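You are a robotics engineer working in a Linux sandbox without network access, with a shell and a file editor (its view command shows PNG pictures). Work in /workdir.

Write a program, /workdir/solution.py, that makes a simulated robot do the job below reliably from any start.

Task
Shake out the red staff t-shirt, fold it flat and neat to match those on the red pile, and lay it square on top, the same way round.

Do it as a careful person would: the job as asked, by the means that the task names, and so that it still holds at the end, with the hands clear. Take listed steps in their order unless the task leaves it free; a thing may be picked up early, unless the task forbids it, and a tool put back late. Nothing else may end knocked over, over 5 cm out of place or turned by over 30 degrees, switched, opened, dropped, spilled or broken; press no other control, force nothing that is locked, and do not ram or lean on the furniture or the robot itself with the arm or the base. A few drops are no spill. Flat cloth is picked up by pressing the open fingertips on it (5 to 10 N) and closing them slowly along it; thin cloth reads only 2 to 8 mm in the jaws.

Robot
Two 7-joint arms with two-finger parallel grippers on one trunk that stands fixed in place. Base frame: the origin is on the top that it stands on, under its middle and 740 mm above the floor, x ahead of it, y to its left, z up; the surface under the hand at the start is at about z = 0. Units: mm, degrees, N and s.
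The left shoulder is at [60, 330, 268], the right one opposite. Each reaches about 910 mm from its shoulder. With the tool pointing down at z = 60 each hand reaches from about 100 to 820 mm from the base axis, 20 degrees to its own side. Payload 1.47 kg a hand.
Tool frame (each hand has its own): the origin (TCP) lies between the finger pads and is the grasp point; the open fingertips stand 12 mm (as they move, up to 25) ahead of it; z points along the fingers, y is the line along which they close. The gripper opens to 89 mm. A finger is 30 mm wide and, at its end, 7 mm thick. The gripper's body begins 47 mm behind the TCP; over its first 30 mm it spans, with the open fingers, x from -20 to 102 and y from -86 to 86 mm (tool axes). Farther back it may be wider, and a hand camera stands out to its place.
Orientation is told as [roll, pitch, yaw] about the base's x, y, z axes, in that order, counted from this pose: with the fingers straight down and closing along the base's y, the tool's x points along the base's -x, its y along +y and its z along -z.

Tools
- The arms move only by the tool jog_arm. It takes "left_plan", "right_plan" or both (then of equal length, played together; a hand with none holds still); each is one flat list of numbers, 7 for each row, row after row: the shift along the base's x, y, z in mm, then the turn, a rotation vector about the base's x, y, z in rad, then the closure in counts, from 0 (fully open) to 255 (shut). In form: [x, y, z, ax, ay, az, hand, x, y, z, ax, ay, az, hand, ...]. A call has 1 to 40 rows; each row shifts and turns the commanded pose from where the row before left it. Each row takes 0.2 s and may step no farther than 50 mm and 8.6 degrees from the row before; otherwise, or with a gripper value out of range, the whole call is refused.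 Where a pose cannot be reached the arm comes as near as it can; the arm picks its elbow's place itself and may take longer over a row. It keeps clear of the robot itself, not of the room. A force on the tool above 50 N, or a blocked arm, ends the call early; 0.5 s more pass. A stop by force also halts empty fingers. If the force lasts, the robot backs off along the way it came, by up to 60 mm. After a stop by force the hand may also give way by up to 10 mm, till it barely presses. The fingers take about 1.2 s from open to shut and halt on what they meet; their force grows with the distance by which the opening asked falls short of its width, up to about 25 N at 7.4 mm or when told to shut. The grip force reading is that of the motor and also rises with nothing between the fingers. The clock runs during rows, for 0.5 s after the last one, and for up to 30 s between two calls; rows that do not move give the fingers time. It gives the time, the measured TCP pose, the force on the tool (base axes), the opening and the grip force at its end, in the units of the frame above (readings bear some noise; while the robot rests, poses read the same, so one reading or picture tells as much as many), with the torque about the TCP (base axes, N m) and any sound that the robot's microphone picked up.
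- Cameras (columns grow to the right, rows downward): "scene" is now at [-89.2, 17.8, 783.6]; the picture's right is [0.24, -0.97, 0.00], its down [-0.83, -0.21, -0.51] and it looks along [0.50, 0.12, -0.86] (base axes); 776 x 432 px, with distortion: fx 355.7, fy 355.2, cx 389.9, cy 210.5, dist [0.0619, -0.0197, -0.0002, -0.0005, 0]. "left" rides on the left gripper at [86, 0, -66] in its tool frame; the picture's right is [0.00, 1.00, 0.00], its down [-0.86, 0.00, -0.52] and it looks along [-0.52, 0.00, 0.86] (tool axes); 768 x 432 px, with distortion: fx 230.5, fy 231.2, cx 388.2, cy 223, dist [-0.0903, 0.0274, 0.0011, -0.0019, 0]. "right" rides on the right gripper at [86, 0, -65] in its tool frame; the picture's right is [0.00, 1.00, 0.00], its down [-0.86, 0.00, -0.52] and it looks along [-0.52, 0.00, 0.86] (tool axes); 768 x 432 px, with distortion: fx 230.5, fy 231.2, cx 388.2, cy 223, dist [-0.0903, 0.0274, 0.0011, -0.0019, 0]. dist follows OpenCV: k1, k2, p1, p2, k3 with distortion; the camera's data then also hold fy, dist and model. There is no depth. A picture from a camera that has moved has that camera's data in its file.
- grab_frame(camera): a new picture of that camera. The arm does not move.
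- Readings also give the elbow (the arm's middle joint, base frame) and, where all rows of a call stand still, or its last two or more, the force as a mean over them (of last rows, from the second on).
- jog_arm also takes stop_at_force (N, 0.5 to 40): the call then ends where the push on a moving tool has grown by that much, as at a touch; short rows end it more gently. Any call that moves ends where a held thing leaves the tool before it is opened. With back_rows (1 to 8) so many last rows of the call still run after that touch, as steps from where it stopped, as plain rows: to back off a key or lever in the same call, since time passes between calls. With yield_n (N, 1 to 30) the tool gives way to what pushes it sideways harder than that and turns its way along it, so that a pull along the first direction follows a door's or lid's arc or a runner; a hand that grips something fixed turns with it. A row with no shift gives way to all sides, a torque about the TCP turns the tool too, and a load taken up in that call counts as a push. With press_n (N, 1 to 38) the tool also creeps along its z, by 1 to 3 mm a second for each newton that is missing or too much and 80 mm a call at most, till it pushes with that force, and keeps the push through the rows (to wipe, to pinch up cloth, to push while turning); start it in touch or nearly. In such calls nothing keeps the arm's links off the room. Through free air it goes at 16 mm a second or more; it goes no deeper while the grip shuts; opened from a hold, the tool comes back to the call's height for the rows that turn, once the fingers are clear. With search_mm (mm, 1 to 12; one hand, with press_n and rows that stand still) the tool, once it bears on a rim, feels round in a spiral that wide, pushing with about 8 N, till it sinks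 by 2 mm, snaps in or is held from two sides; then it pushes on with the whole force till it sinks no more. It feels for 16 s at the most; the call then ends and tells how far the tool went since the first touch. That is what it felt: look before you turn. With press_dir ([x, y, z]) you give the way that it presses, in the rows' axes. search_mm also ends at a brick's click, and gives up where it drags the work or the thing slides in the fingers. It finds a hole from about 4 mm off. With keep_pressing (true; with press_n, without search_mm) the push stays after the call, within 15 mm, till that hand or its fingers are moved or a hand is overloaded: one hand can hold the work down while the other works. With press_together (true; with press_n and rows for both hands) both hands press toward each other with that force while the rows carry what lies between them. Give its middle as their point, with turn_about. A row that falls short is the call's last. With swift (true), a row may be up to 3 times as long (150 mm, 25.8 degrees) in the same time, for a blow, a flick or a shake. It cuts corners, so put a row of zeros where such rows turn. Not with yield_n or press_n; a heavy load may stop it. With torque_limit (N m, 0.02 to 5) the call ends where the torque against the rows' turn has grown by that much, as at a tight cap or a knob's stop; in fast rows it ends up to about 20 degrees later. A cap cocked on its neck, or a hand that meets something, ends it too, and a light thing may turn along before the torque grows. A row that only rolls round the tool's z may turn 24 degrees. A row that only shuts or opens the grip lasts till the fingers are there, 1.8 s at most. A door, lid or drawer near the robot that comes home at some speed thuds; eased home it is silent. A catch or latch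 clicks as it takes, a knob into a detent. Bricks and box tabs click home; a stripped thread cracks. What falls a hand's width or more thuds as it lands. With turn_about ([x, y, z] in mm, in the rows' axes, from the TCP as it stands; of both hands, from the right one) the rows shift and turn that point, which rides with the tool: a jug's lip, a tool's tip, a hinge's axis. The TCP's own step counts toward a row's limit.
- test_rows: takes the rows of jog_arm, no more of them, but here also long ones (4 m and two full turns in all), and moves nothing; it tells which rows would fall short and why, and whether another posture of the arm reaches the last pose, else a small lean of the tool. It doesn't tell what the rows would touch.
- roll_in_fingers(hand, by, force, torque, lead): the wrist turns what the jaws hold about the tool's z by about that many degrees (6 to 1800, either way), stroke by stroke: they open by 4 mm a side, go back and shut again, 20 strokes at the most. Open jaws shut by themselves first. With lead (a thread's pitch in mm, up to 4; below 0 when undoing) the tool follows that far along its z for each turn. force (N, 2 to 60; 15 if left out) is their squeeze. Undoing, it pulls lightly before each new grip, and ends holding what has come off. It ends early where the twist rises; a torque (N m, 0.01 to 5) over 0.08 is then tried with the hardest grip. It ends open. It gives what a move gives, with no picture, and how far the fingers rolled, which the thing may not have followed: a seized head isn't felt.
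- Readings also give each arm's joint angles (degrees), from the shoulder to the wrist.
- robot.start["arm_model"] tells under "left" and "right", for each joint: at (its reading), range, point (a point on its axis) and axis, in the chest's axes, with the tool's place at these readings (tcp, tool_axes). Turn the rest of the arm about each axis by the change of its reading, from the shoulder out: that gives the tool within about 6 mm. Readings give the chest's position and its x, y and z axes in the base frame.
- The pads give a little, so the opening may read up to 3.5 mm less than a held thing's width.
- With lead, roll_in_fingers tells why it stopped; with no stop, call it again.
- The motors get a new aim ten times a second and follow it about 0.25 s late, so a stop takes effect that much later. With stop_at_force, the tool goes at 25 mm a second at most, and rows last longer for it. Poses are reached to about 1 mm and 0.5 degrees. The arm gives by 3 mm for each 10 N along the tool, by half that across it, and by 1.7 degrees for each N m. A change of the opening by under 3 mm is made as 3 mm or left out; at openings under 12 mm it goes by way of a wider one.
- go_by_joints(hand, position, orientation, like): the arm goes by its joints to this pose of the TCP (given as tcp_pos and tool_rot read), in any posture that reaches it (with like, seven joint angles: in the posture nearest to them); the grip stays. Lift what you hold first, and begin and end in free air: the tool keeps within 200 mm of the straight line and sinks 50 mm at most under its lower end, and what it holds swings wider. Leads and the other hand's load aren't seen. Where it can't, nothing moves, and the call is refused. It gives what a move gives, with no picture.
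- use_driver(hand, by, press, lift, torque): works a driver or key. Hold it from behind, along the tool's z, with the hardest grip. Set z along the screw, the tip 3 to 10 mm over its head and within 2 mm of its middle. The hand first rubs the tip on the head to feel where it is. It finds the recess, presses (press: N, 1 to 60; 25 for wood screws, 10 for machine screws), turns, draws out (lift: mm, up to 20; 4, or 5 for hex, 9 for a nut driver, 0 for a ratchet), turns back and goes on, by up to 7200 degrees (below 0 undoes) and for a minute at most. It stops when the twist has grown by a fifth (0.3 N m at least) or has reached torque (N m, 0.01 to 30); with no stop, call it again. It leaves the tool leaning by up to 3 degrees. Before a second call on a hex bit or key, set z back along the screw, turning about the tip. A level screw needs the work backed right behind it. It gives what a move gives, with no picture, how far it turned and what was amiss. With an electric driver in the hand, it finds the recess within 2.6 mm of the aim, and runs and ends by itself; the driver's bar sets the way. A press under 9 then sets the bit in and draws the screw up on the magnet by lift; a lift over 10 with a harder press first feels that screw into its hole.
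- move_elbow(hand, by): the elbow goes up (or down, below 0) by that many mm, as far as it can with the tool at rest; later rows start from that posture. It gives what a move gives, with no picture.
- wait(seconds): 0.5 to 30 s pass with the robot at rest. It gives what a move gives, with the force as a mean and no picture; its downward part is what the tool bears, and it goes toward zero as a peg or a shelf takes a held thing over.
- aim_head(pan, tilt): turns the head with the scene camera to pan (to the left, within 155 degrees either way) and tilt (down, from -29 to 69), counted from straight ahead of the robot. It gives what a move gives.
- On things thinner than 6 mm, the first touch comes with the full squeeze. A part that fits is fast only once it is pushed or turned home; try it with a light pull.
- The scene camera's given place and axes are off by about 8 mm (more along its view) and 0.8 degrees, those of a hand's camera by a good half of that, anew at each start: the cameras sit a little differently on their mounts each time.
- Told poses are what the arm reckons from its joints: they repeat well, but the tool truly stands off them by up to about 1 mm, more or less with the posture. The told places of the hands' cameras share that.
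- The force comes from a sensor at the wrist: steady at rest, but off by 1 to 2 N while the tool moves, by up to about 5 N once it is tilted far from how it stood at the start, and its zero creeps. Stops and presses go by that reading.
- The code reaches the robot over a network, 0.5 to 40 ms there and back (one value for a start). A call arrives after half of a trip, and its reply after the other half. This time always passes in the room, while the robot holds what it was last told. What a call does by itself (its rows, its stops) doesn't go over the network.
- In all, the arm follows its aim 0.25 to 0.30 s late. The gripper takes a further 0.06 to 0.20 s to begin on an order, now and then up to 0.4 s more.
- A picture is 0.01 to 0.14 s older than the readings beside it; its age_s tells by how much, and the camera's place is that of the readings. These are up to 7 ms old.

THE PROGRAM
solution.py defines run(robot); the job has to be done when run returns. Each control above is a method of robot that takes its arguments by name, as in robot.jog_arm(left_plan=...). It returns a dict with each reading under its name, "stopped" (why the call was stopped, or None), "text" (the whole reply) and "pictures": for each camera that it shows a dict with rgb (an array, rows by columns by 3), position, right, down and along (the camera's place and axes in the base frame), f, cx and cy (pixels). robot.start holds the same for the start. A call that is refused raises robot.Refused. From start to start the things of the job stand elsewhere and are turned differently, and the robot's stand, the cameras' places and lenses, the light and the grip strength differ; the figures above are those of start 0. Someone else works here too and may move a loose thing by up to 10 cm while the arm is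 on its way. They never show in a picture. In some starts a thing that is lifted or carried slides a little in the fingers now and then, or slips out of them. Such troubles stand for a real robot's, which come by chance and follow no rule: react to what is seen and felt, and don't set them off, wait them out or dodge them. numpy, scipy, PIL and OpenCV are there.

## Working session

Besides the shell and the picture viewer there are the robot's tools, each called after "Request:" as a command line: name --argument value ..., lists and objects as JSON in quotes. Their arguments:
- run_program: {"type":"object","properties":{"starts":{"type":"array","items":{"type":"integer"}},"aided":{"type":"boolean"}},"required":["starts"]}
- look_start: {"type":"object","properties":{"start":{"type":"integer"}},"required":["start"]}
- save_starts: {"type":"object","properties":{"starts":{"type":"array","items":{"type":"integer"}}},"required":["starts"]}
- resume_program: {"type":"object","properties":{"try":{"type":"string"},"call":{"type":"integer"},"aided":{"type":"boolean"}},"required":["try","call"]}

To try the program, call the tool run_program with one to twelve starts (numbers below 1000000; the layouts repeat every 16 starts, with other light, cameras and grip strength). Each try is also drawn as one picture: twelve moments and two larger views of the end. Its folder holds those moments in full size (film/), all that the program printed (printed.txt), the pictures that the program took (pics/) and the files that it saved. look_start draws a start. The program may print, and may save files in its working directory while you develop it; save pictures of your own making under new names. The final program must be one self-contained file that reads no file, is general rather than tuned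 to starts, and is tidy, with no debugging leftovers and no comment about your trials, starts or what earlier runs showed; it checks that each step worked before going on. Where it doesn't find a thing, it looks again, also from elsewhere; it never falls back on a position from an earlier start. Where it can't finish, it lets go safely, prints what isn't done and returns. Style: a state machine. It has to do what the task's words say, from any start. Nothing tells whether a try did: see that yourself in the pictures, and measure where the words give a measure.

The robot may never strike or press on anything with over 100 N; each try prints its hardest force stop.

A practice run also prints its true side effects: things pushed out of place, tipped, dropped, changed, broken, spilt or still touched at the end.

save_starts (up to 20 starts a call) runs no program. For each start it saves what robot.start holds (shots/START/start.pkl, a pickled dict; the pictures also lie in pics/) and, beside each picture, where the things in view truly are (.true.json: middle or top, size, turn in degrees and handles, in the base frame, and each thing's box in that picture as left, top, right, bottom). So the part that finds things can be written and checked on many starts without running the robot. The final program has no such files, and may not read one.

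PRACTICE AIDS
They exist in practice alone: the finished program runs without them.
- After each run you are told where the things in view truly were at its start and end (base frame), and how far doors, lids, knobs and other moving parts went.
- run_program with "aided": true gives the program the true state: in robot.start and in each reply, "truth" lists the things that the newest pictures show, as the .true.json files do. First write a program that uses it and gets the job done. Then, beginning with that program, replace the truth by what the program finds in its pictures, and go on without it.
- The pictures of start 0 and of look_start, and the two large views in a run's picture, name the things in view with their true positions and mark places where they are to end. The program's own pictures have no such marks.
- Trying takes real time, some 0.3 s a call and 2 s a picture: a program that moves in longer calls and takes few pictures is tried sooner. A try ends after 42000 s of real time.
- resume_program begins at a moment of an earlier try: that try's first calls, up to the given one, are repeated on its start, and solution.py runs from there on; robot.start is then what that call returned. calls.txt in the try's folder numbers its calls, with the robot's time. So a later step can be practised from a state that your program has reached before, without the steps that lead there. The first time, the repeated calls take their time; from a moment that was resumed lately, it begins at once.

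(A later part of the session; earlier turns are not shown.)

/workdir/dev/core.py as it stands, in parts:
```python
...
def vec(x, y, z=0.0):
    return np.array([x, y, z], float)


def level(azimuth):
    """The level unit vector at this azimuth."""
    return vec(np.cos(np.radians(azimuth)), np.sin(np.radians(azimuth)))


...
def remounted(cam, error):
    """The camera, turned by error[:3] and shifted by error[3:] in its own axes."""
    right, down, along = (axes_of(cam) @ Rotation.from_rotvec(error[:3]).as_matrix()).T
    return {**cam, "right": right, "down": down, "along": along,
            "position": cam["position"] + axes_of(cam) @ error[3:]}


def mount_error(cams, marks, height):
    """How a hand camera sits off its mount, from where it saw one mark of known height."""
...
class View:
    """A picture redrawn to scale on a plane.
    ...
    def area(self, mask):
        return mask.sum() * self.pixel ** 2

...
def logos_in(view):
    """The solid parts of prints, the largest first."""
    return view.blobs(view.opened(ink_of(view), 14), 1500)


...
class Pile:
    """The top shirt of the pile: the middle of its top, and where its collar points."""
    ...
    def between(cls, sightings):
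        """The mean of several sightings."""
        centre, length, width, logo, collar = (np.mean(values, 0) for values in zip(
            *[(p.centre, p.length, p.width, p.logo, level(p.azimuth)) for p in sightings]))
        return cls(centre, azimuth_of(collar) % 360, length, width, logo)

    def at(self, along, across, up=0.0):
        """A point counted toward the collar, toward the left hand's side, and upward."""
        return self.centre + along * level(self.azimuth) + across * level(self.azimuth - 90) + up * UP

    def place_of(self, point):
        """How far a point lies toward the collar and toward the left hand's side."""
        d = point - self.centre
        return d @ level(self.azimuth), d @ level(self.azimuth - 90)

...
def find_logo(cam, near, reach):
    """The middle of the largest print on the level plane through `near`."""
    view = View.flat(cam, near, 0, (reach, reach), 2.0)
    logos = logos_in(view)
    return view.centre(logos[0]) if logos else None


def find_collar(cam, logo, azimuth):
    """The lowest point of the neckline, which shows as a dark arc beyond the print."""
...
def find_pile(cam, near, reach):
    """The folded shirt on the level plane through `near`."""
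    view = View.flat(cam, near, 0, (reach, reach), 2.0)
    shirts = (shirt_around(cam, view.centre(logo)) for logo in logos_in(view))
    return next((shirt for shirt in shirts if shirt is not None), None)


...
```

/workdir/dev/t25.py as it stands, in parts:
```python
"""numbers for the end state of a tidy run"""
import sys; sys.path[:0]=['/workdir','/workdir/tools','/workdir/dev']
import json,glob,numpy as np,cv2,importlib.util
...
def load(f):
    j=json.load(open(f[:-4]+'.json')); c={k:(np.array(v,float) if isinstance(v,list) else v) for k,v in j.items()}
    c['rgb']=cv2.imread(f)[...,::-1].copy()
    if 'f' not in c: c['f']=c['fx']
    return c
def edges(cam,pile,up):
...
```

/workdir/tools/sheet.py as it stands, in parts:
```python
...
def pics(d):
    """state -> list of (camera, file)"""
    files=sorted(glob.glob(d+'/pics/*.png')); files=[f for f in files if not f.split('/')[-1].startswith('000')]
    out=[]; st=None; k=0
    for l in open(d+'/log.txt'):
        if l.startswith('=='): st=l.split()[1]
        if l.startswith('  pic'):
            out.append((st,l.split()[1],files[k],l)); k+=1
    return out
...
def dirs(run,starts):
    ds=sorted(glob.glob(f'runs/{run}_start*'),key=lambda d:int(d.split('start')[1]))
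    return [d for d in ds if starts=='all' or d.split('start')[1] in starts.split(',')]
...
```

View /workdir/viz/a.png

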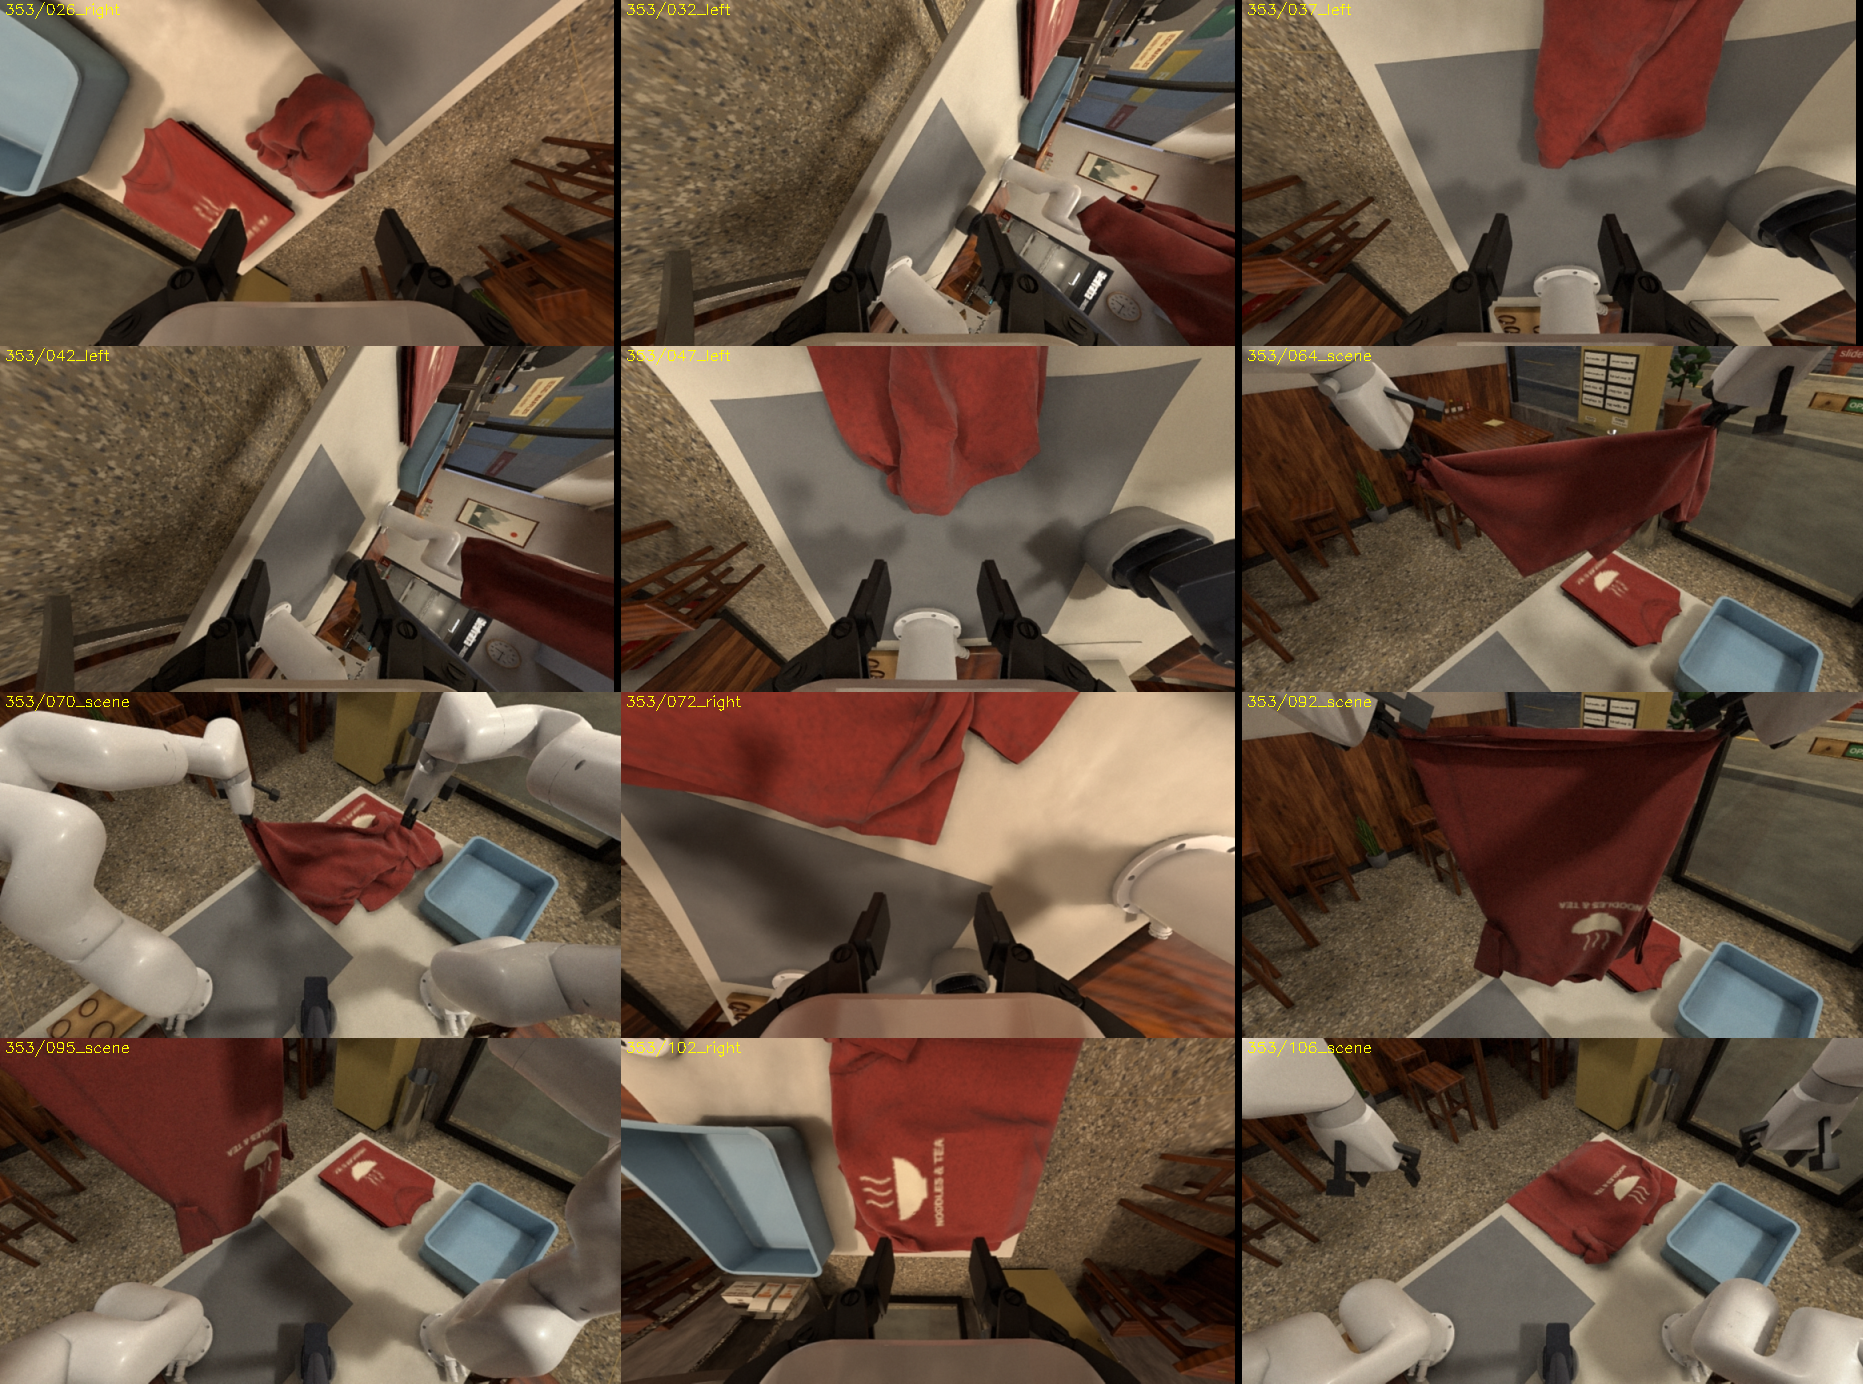

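View /workdir/viz/b.png

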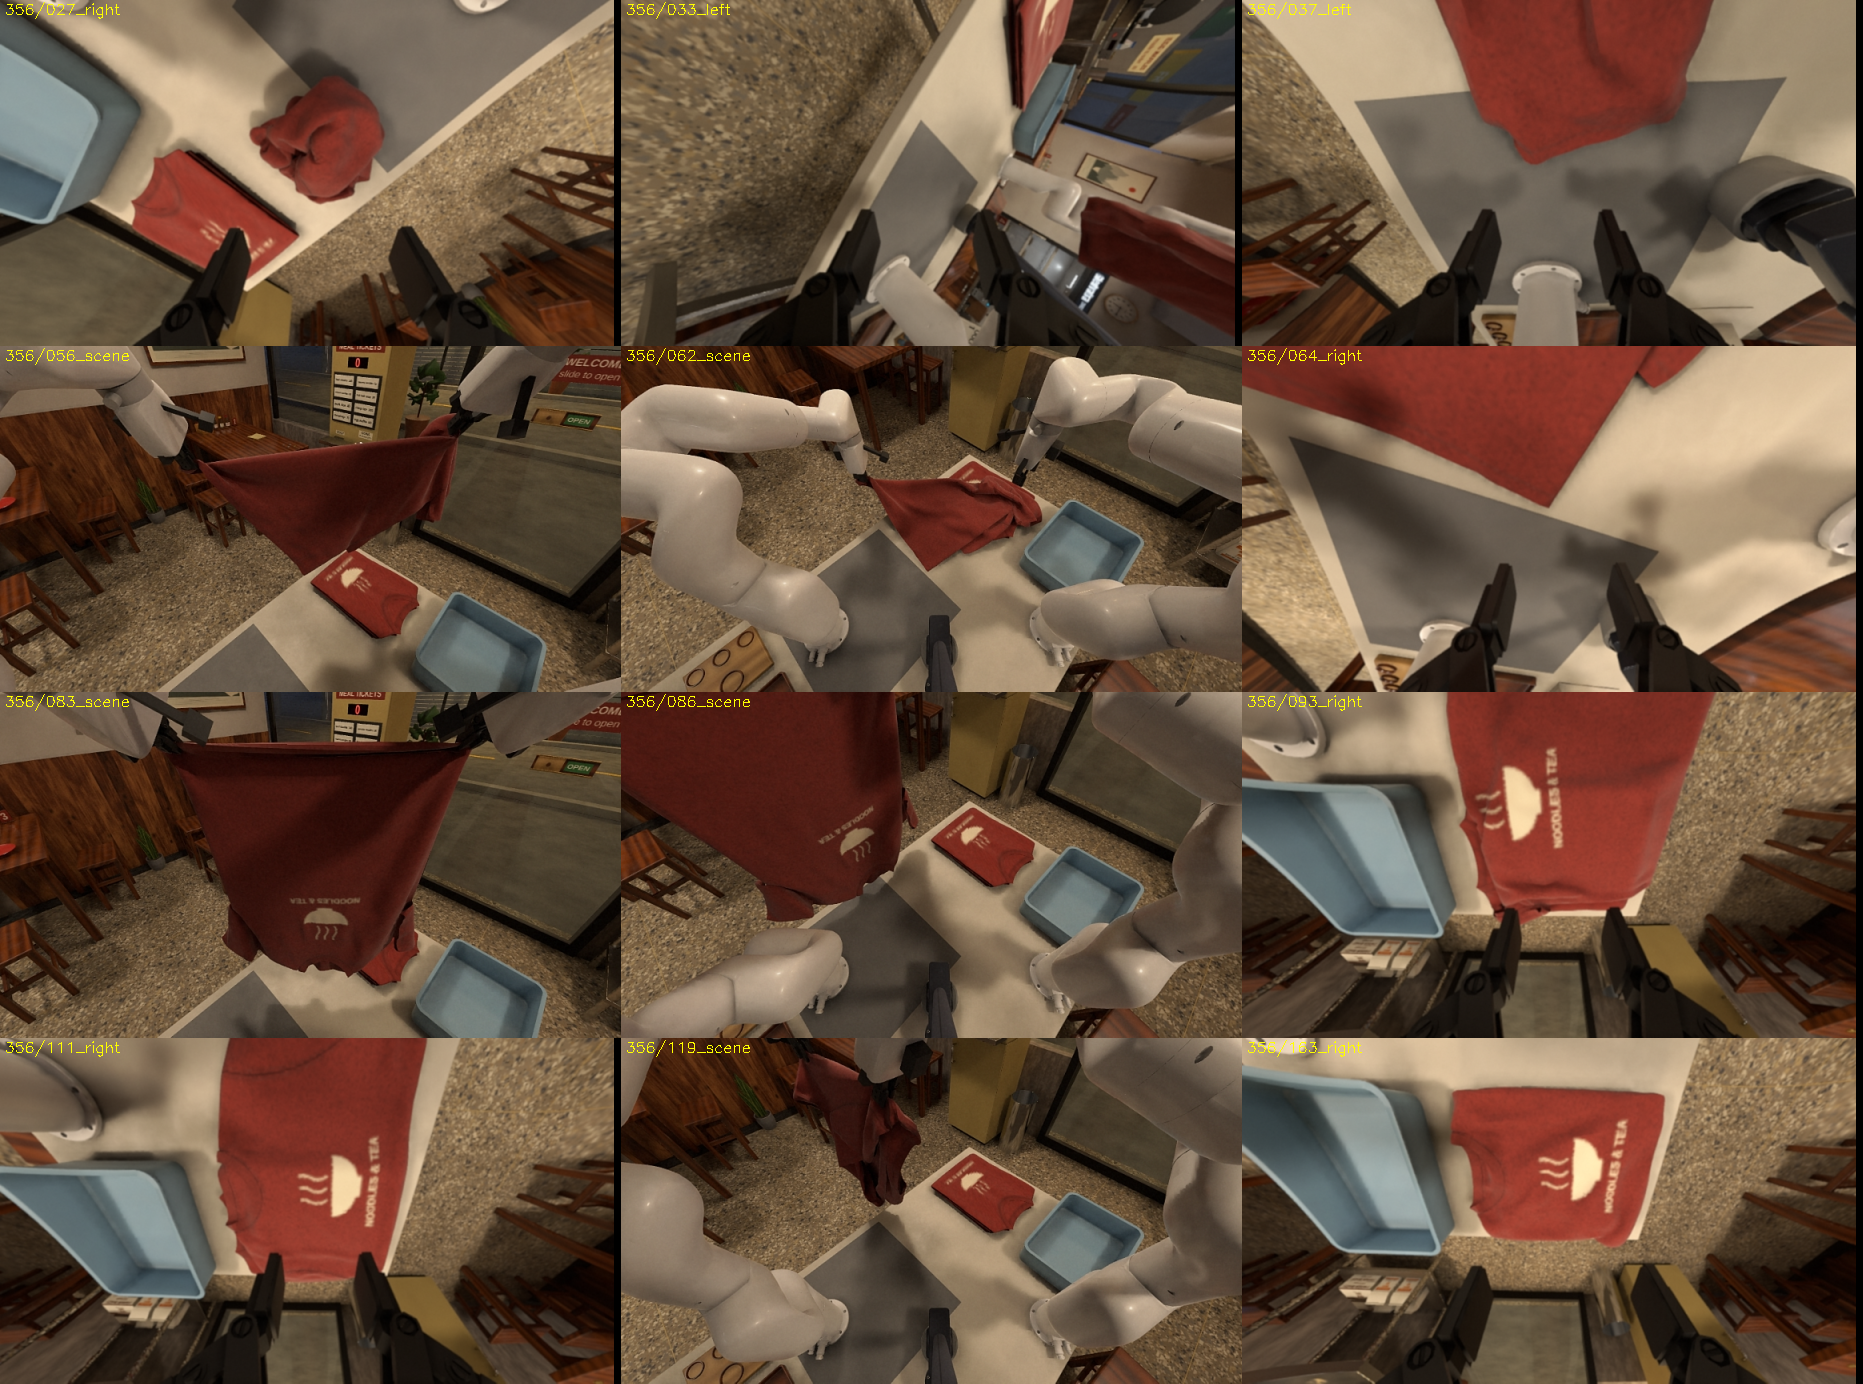

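```bash
cd /workdir
cat > dev/t26.py <<'EOF'
"""roll in the hem hang, skew of the doubled shirt, and the packet's shape (tidy runs)"""
import sys; sys.path[:0]=['/workdir','/workdir/tools','/workdir/dev']
from t25 import *
def num(f): return int(f.split('/')[-1][:3])
for run in sys.argv[1:]:
  for d in dirs(run,'all'):
    allf=sorted(glob.glob(d+'/pics/*.png'))[3:]
    kinds=''.join(f.split('_')[-1][0] for f in allf)
    fs=[f for f in allf if 'right' in f]
    rough=S.find_pile(load(allf[0]),S.vec(450,0,35),550)
    cams=[load(f) for f in fs[:4]]; near=S.vec(*rough.logo[:2],38)
    marks=[S.find_logo(c,near,150) for c in cams]; err=S.mount_error(cams,marks,38)
    R=lambda f:S.remounted(load(f),err)
    pile=S.Pile.between([S.find_pile(R(f),near,150) for f in fs[:2]])
    import re
    for m in re.finditer('srssr(lrs(r{6}))?',kinds):
        i=m.start()+2
        v=S.View(load(allf[i]),S.vec(330,0,430),S.UP,S.level(90),(330,330),3.0)
        lg=[l for l in S.logos_in(v) if v.area(l)>2600]
        if not lg: continue
        s=f"{d[-3:]} {num(allf[i]):3d} hangs {kinds[:i].count('lsl')} drop {330-v.s[lg[0]].mean():.0f} aside {v.t[lg[0]].mean():4.0f}"
        lo=S.find_logo(R(allf[i+2]),pile.at(10,100),260)
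        if lo is not None: s+=" spread %4.0f %4.0f"%pile.place_of(lo)
        if m.group(1):
            c=R(allf[i+4]); lo=S.find_logo(c,pile.at(-60,100,8),120); col=S.find_collar(c,lo,pile.azimuth)
            s+=" doubled %4.0f %4.0f"%pile.place_of(lo)+" skew %4.0f"%(np.nan if col is None else pile.place_of(col)[1]-pile.place_of(lo)[1])
            end=[R(f) for f in allf[m.end()-2:m.end()]]
            lo=S.find_logo(end[0],pile.logo+24*S.UP,150); col=S.find_collar(end[0],lo,pile.azimuth)
            e=[edges(c,pile,20) for c in end]
            s+=" | logo %3.0f %3.0f"%pile.place_of(lo)+" col %3.0f"%(np.nan if col is None else pile.place_of(col)[1])+" near %s far %s fold %s"%((-e[1][0][[0,2,4],0]).round().astype(int),e[0][0][[0,2,4],1].round().astype(int),(-e[0][1][[0,2,4],0]).round().astype(int))
        print(s)
EOF
python dev/t26.py 045 046; cat dev/build.py; cat dev/e7.py; ls dev
```

```text
320  83 hangs 1 drop 390 aside  -27 spread   53  109 doubled  -58   99 skew  -12 | logo -40   8 col   0 near [139 146 154] far [130 137 137] fold [164 162 167]
321  82 hangs 1 drop 375 aside   -0 spread   57  133 doubled  -66   97 skew   -1 | logo -58   1 col  -0 near [144 146 146] far [134 140 138] fold [176 168 176]
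322 104 hangs 3 drop 384 aside    1 spread   52  120 doubled  -77  102 skew   15 | logo -66 -11 col  -0 near [140 140 145] far [130 134 132] fold [176 168 180]
323  79 hangs 1 drop 380 aside    5 spread   58  145 doubled  -55   97 skew    2 | logo -44  -0 col   3 near [144 146 151] far [116 131 128] fold [170 168 179]
324  81 hangs 1 drop 352 aside    6 spread   41  134 doubled  -58   99 skew    0 | logo -57  -3 col  -5 near [136 133 139] far [142 138 138] fold [176 176 185]
325  80 hangs 1 drop 371 aside   22 spread   38  138 doubled  -59  102 skew   22 | logo -53 -19 col   1 near [138 138 136] far [131 140 136] fold [170 167 178]
326  85 hangs 1 drop 366 aside    6 spread   32  137 doubled  -69   98 skew   25 | logo -60 -21 col   6 near [146 144 146] far [122 132 132] fold [178 174 180]
327  87 hangs 1 drop 379 aside    2 spread   28  115 doubled  -62  102 skew   10 | logo -43  -3 col  13 near [136 140 140] far [134 137 132] fold [174 164 164]
328  87 hangs 1 drop 369 aside  -20 spread   46  105 doubled  -58   99 skew    4 | logo -42  -8 col   5 near [133 139 139] far [128 134 132] fold [170 161 162]
329  73 hangs 1 drop 383 aside   11 spread   60  150 doubled  -81   87 skew    1 | logo -53  -1 col  23 near [139 152 157] far [148 144 136] fold [179 161 158]
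330  93 hangs 2 drop 389 aside   -1 spread   49  136 doubled  -75   98 skew   14 | logo -63 -10 col   7 near [139 140 144] far [119 130 132] fold [172 172 178]
331  99 hangs 3 drop 379 aside    8 spread   63  137 doubled  -75   79 skew    7 | logo -65  -8 col   2 near [144 146 144] far [119 125 128] fold [170 166 168]
348  84 hangs 1 drop 384 aside    6 spread   42  131 doubled  -61   98 skew    7 | logo -42  -6 col  12 near [140 150 148] far [132 149 152] fold [176 161 161]
349  76 hangs 1 drop 392 aside   16 spread   60  128 doubled  -62   99 skew    9 | logo -54  -9 col   1 near [140 142 136] far [122 137 138] fold [173 167 180]
350  86 hangs 1 drop 413 aside    0 spread   54  119 doubled  -58   98 skew    8 | logo -43  -7 col  -7 near [144 140 140] far [126 136 131] fold [173 164 166]
351  84 hangs 1 drop 384 aside   -9 spread   44  113 doubled  -68  104 skew    9 | logo -56  -7 col   2 near [138 146 144] far [134 140 140] fold [168 166 182]
352  81 hangs 1 drop 410 aside   13 spread   59  137 doubled  -68   99 skew   -4 | logo -51   0 col   2 near [144 146 150] far [134 140 140] fold [172 166 172]
353  92 hangs 2 drop 391 aside  -86 spread   44   26
353 360 hangs 8 drop 402 aside -108 spread   41   21
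354  77 hangs 1 drop 400 aside   26 spread   59  145 doubled  -78   84 skew   18 | logo -74 -23 col  -3 near [142 144 144] far [116 136 140] fold [178 174 185]
355  96 hangs 2 drop 382 aside   -6 spread   52  125 doubled  -66  100 skew    8 | logo -50  -6 col  15 near [138 151 152] far [152 143 131] fold [174 161 162]
356  83 hangs 1 drop 398 aside  -32 spread   61  110 doubled  -67   99 skew  -13 | logo -51  14 col  -0 near [144 142 144] far [168 148 144] fold [178 176 173]
356 237 hangs 3 drop 394 aside  -45 spread   54   92 doubled  -70  107 skew   13 | logo -47  -1 col  18 near [145 145 152] far [149 150 148] fold [164 161 170]
357  86 hangs 1 drop 356 aside  -26 spread   26  102 doubled  -60  101 skew  -13 | logo -49  11 col  12 near [138 146 145] far [137 137 134] fold [176 173 178]
361  87 hangs 2 drop 382 aside   11 spread   48  145 doubled  -61  105 skew   23 | logo -54 -14 col   3 near [136 142 150] far [131 132 126] fold [174 173 176]
362  83 hangs 1 drop 370 aside   14 spread   33  149 doubled  -65  101 skew    8 | logo -54  -6 col  10 near [134 146 142] far [137 143 143] fold [178 162 160]
"""build.py dev [python for VAR] -> self-contained solution.py with logging;  build.py final -> tidy solution.py"""
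import sys,ast,re
src=''.join(open(f'/workdir/dev/{p}.py').read() for p in ('base','see','arms','job'))
open('/workdir/dev/core.py','w').write(src)
if sys.argv[1]=='final':
    drop=set()
    for n in ast.walk(ast.parse(src)):
        if isinstance(n,ast.Expr) and isinstance(n.value,ast.Call) and getattr(n.value.func,'id','')=='note': drop|=set(range(n.lineno,n.end_lineno+1))
    src=''.join(l for i,l in enumerate(src.splitlines(True),1) if i not in drop)
    src=src.replace('def note(*a): pass\nVAR = {}\n\n\n','')
    src=re.sub(r'VAR\.get\("\w+", ([^()]*)\)',r'\1',src)
    assert 'VAR' not in src and 'note(' not in src
else:
    spy=open('/workdir/dev/exp.py').read(); spy=spy[spy.index('class Spy'):spy.index('def drive')]
    src=src[:src.index('def run(robot):')]+'''import os,re
def log(*a):
    with open('log.txt','a') as f: print(*a,file=f)
note=log
'''+spy+'''def run(robot):
    n=int(re.search(r'start(\\d+)',os.getcwd()).group(1))
    job=setup(n); log('var',VAR)
    job(Spy(robot)).run()
'''+(open(sys.argv[2]).read() if len(sys.argv)>2 else 'def setup(n): return Job\n')
open('/workdir/solution.py','w').write(src); compile(src,'s','exec')
# whole job, then a forced recovery from the packet and the whole job again
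class E(Job):
    passes=0
    def inspect(s):
        try: Job.inspect(s)
        except Setback as e: log('gate',e); print(e)
        s.passes+=1
        if s.passes==1: raise Setback('forced from packet')
def setup(n):
    VAR.update(most=2); return E
__pycache__
arms.py
base.py
build.py
core.py
counter
e1.py
e2.py
e3.py
e4.py
e5.py
e6.py
e7.py
e8.py
exp.py
fake.py
job.py
last_dev.py
mk.py
see.py
src.json
t1.py
t10.py
t11.py
t12.py
t13.py
t14.py
t15.py
t16.py
t17.py
t18.py
t19.py
t2.py
t20.py
t21.py
t22.py
t23.py
t24.py
t25.py
t26.py
t3.py
t4.py
t5.py
t6.py
t7.py
t8.py
t9.py
x.py
```

```bash
cd /workdir && grep -n "note(\|VAR" dev/job.py dev/arms.py dev/see.py dev/base.py | cut -c1-190; sed -n '/class Spy/,/def drive/p' dev/exp.py; cat tools/sm.sh; grep -v "^  \(jog\|go_by\|aim\)" runs/043_start290/log.txt | cut -c1-150 | head -70
```

```text
dev/job.py:19:def note(*a): pass
dev/job.py:20:VAR = {}
dev/job.py:41:            note("==", state.__name__)
dev/job.py:46:                note("setback", trouble)
dev/job.py:50:                state = self.recover if self.setbacks <= VAR.get("most", MOST_SETBACKS) else self.give_up
dev/job.py:106:        note("follow", now and (np.round(now.logo - before.logo), round(now.azimuth - before.azimuth, 1),
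dev/job.py:142:        note("pile", self.pile, "error", np.round(error * [57, 57, 57, 1, 1, 1], 2))
dev/job.py:184:            note("heap", found[0].round(), found[1].round(), round(yaw))
dev/job.py:211:            note("trailing", tip.point.round(), round(tip.inward))
dev/job.py:215:        note("tip", tip and (tip.point.round(), round(tip.inward), round(tip.angle)))
dev/job.py:243:        note("hang", found[0].round(), round(self.length))
dev/job.py:263:        note("first width", arms.width("left"))
dev/job.py:287:        note("curtain", round(span), found and (found[0].round(), "depth", round(left[2] - found[0][2])))
dev/job.py:316:        note("open", round(self.span), round(drop))
dev/job.py:385:        note("spread logo", round(along), round(across))
dev/job.py:391:        note("edge", round(edge - across))
dev/job.py:397:        note("half", round(half))
dev/job.py:416:        note("sheet logo", round(along), round(across), "ends", round(fold), round(shoulder), "skew", collar is not None and round(skew))
dev/job.py:450:            note("humps", [(*map(round, pile.place_of(h)), round(h[2] - pile.centre[2])) for h in humps])
dev/job.py:463:        note("end", self.arms.look_ahead(-15, 52) and "")
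dev/job.py:476:        note("packet", np.round(pile.place_of(stack.centre)), growth.round(), [round(f[1]) for f in flaws],
class Spy:
    def __init__(s,r): s.r=r; s.start=r.start; s.Refused=r.Refused; s.T=None; s.t=0; s.npic=3
    def __getattr__(s,n):
        f=getattr(s.r,n)
        def g(**k):
            d=f(**k)
            if n=='grab_frame':
                t=d.get('truth') or []
                t=t.get('things',t) if isinstance(t,dict) else t
                t=[x for x in t if x['name'].startswith('red')]
                if t: s.T=t=t[0]; log('  pic',k['camera'],'own',np.array(t['own_corners']).astype(int).tolist(),'neck',np.array(t['neck']).astype(int).tolist(),'top',t['top_z'],'corners',np.array(t['corners']).astype(int).tolist(),'open',t.get('lies_open'),'centre',t.get('centre'))
                else: log('  pic',k['camera'])
            elif n!='test_rows':
                s.t=d['time']; I=lambda x:[int(round(v)) for v in x]
                log(f"{n[:3]} t={d['time']}",*[f"{h[0].upper()}{I(d[h+'_tcp_pos'])}{I(d[h+'_tool_rot'])} F{d[h+'_force']} w{d[h+'_width']}" for h in('left','right')],d['stopped'] or '')
                log('    q',*[I(d[h+'_joint angles']) for h in('left','right')])
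                for l in d['text'].splitlines():
                    if 'short' in l or 'reach' in l: log('   !!',l[:300])
            return d
        return g
def drive(job,state,most=30):
#!/bin/bash
# summary of a run's notes
for d in $(ls -d runs/$1_start* | sort -t t -k3 -n); do echo "${d#*start}: $(grep -E "^(${2:-var|open|spread logo|edge|half|sheet logo|curtain|hang|   !!|setback})" $d/log.txt | sed 's/np.float64//g; s/array//g; s/  */ /g; s/(([^)]*), .depth., /d/; s/hang \[[^]]*\]/hang/' | cut -c1-110| tr '\n' ';')"; done
var {'most': 2}
== survey
jog t=2.6 L[279, 330, 380][0, 0, 0] F[0.2, -0.4, 0.5] w89.0 R[329, -420, 379][0, 0, 0] F[0.1, 0.0, 0.2] w89.0 
    q [30, -52, -15, 130, -12, 100, -161] [49, -53, -36, 122, -29, 104, -162]
go_ t=3.6 L[280, 330, 380][0, 0, 0] F[0.1, 0.0, 0.0] w89.0 R[330, -420, 379][0, 0, 0] F[0.0, 0.1, 0.1] w89.0 
    q [42, -54, -20, 129, -17, 103, -154] [49, -53, -36, 122, -29, 104, -162]
aim t=4.6 L[280, 330, 380][0, 0, 0] F[0.0, 0.1, 0.3] w89.0 R[330, -420, 380][0, 0, 0] F[0.0, 0.0, 0.1] w89.0 
    q [42, -54, -20, 129, -17, 103, -154] [49, -53, -36, 122, -29, 104, -162]
  pic scene own [[350, -101, 2], [349, -64, 1], [420, -58, 30], [408, -65, 4]] neck [327, 66, 80] top 142.0 corners [[220, 38, 72], [296, -128, 15], [
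jog t=6.6 L[280, 330, 380][0, 0, 0] F[0.0, -0.1, 0.4] w89.0 R[518, -248, 308][0, 0, -43] F[-0.3, 0.2, 0.5] w89.0 
    q [42, -54, -20, 129, -17, 103, -154] [59, -4, -48, 107, -3, 76, -125]
  pic right own [[350, -101, 2], [349, -64, 1], [420, -58, 30], [408, -65, 4]] neck [327, 66, 80] top 142.0 corners [[220, 38, 72], [296, -128, 15], [
jog t=9.4 L[280, 330, 380][0, 0, 0] F[0.1, 0.0, 0.2] w89.0 R[565, -232, 269][0, 0, -133] F[-0.2, -0.1, -0.3] w89.0 
    q [42, -54, -20, 129, -17, 103, -154] [59, 11, -52, 101, 9, 72, -43]
  pic right own [[350, -101, 2], [349, -64, 1], [420, -58, 30], [408, -65, 4]] neck [327, 66, 80] top 142.0 corners [[220, 38, 72], [296, -128, 15], [
jog t=12.2 L[280, 330, 380][0, 0, 0] F[0.1, -0.1, 0.1] w89.0 R[556, -202, 270][0, 0, 138] F[0.0, 0.2, 0.2] w89.0 
    q [42, -54, -20, 129, -17, 103, -154] [71, 13, -62, 102, 12, 72, 48]
  pic right own [[350, -101, 2], [349, -64, 1], [420, -58, 30], [408, -65, 4]] neck [327, 66, 80] top 142.0 corners [[220, 38, 72], [296, -128, 15], [
jog t=16.1 L[280, 330, 380][0, 0, 0] F[0.1, -0.2, 0.0] w89.0 R[576, -234, 190][0, 0, -87] F[-0.2, 0.1, 0.2] w89.0 
    q [42, -54, -20, 129, -17, 103, -154] [47, 16, -40, 107, 12, 61, -90]
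  pic right own [[350, -101, 2], [349, -64, 1], [420, -58, 30], [408, -65, 4]] neck [327, 66, 80] top 142.0 corners [[220, 38, 72], [296, -128, 15], [
jog t=17.9 L[280, 330, 380][0, 0, 0] F[0.2, -0.3, -0.1] w89.0 R[536, -263, 85][0, 0, -87] F[-0.1, 0.0, 0.2] w0.0 
    q [42, -54, -20, 129, -17, 103, -154] [47, 18, -40, 125, 17, 43, -97]
jog t=19.3 L[280, 330, 380][0, 0, 0] F[0.3, -0.1, 0.0] w89.0 R[535, -263, 79][0, 0, -87] F[-0.1, -0.1, 0.1] w0.0 
    q [42, -54, -20, 129, -17, 103, -154] [46, 19, -39, 125, 17, 42, -97]
jog t=20.7 L[280, 330, 380][0, 0, 0] F[0.1, -0.2, 0.1] w89.0 R[536, -263, 72][0, 0, -87] F[-0.1, 0.0, 0.0] w0.0 
    q [42, -54, -20, 129, -17, 103, -154] [46, 20, -38, 125, 18, 41, -98]
jog t=22.0 L[280, 330, 380][0, 0, 0] F[-0.1, -0.1, 0.0] w89.0 R[536, -263, 66][0, 0, -87] F[-0.1, 0.1, 0.2] w0.0 
    q [42, -54, -20, 129, -17, 103, -154] [45, 20, -38, 125, 19, 40, -98]
jog t=23.4 L[280, 330, 380][0, 0, 0] F[0.2, -0.1, 0.2] w89.0 R[536, -263, 62][0, 0, -87] F[1.0, 0.0, 2.8] w0.0 
    q [42, -54, -20, 129, -17, 103, -154] [45, 21, -37, 125, 20, 39, -99]
jog t=27.2 L[280, 330, 380][0, 0, 0] F[0.1, 0.0, 0.2] w89.0 R[329, -420, 378][0, 0, 0] F[-0.1, -0.1, -0.1] w88.3 
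    q [42, -54, -20, 129, -17, 103, -154] [50, -54, -36, 122, -29, 104, -161]
pile Pile(centre=array([ 542.31546021, -261.00927734,   36.7       ]), azimuth=np.float64(226.10538482666016), length=np.float64(346.132080078125), wi
  pic scene own [[350, -101, 2], [349, -64, 1], [420, -58, 30], [408, -65, 4]] neck [327, 66, 80] top 142.0 corners [[220, 38, 72], [296, -128, 15], [
follow (array([0., 0., 0.]), 0.3, 0, 0)
== grab
  pic scene own [[350, -101, 2], [349, -64, 1], [420, -58, 30], [408, -65, 4]] neck [327, 66, 80] top 142.0 corners [[220, 38, 72], [296, -128, 15], [
go_ t=30.0 L[280, 330, 380][0, 0, 0] F[0.3, 0.0, 0.3] w89.0 R[331, 2, 301][0, 0, 0] F[-0.2, 0.1, -0.1] w88.3 
    q [42, -54, -20, 129, -17, 103, -154] [51, -10, 0, 116, 0, 74, -129]
jog t=31.6 L[280, 330, 380][0, 0, 0] F[0.3, -0.2, 0.2] w89.0 R[329, 4, 299][0, 5, 0] F[0.1, -0.1, 0.2] w88.3 
    q [42, -54, -20, 129, -17, 103, -154] [50, -7, -1, 113, 4, 78, -132]
  pic right own [[350, -101, 2], [349, -64, 1], [420, -58, 30], [408, -65, 4]] neck [327, 66, 80] top 142.0 corners [[220, 38, 72], [296, -128, 15], [
heap [331.  11.  55.] [298.  59.  55.] 4
jog t=36.1 L[280, 330, 380][0, 0, 0] F[0.1, 0.0, 0.2] w89.0 R[297, 60, 98][0, 0, 4] F[0.0, 0.0, 0.3] w7.0 
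    q [42, -54, -20, 129, -17, 103, -154] [53, 9, 5, 130, -1, 42, -124]
== hang
jog t=40.8 L[399, 380, 250][0, 0, 140] F[0.5, 0.4, 0.3] w60.8 R[299, 40, 500][0, 0, -80] F[-0.3, 0.0, -0.9] w6.7 
    q [3, -26, -10, 138, -5, 68, -44] [49, 3, 9, 67, 0, 110, -43]
jog t=43.8 L[420, 380, 150][50, -7, 177] F[0.7, -0.1, 0.6] w60.8 R[289, 41, 800][66, 32, -58] F[0.5, -0.4, -1.5] w6.7 
    q [-5, 12, -27, 125, 40, 86, -51] [52, -22, 9, 77, -16, 57, -38]
  pic left own [[332, 31, 311], [237, 87, 237], [389, 143, 434], [333, 51, 551]] neck [321, 35, 741] top 808.0 corners [[292, 176, 420], [204, 9, 281]
hang [223.  55. 254.] 548
== first_corner
jog t=48.6 L[330, 370, 249][0, 0, 130] F[0.4, -0.2, -0.1] w60.8 R[472, -190, 337][8, 6, -79] F[0.1, 0.1, -1.1] w6.4 
    q [2, -42, -8, 148, -6, 73, -52] [53, -19, -31, 118, -6, 69, -76]
  pic scene own [[264, 15, 12], [189, 126, 15], [436, -44, 1], [428, -230, 71]] neck [478, -228, 264] top 341.0 corners [[189, 126, 15], [146, 19, 12]
trailing [186. 111.   5.] -58
jog t=50.7 L[175, 123, 124][0, 0, 132] F[0.4, 0.0, 0.5] w60.8 R[472, -190, 338][8, 6, -79] F[-0.1, 0.1, -0.9] w6.4 
    q [31, -48, 34, 168, 29, 58, -10] [53, -19, -31, 118, -6, 69, -76]
  pic left own [[264, 15, 12], [189, 126, 15], [436, -44, 1], [435, -231, 71]] neck [478, -228, 264] top 341.0 corners [[189, 126, 15], [146, 19, 12],
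tip (array([192., 124.,   5.]), -63, 113)
jog t=53.3 L[204, 98, 27][0, 0, 61] F[-0.4, 0.5, 2.4] w45.1 R[472, -190, 338][8, 6, -79] F[0.1, 0.1, -0.9] w6.4 
    q [35, -11, 27, 168, 14, 22, -70] [53, -19, -31, 118, -6, 69, -76]
jog t=54.7 L[204, 98, 27][0, 0, 61] F[-0.9, 1.7, 6.4] w45.1 R[472, -190, 338][8, 6, -79] F[0.1, 0.1, -0.9] w6.4 
    q [35, -11, 27, 168, 14, 22, -70] [53, -19, -31, 118, -6, 69, -76]
jog t=60.5 L[204, 97, 28][0, 0, 62] F[-1.3, 0.8, 6.4] w3.5 R[472, -190, 338][8, 6, -79] F[0.1, 0.2, -1.0] w6.4 
    q [35, -11, 27, 168, 14, 22, -70] [53, -19, -31, 118, -6, 69, -76]
jog t=63.1 L[299, 101, 249][0, 0, 62] F[0.2, 0.1, -0.2] w2.6 R[399, -220, 480][0, 0, 0] F[0.1, 0.3, -1.2] w6.4 
    q [29, -29, 12, 140, 6, 69, -81] [68, -22, -35, 91, -13, 106, -149]
```

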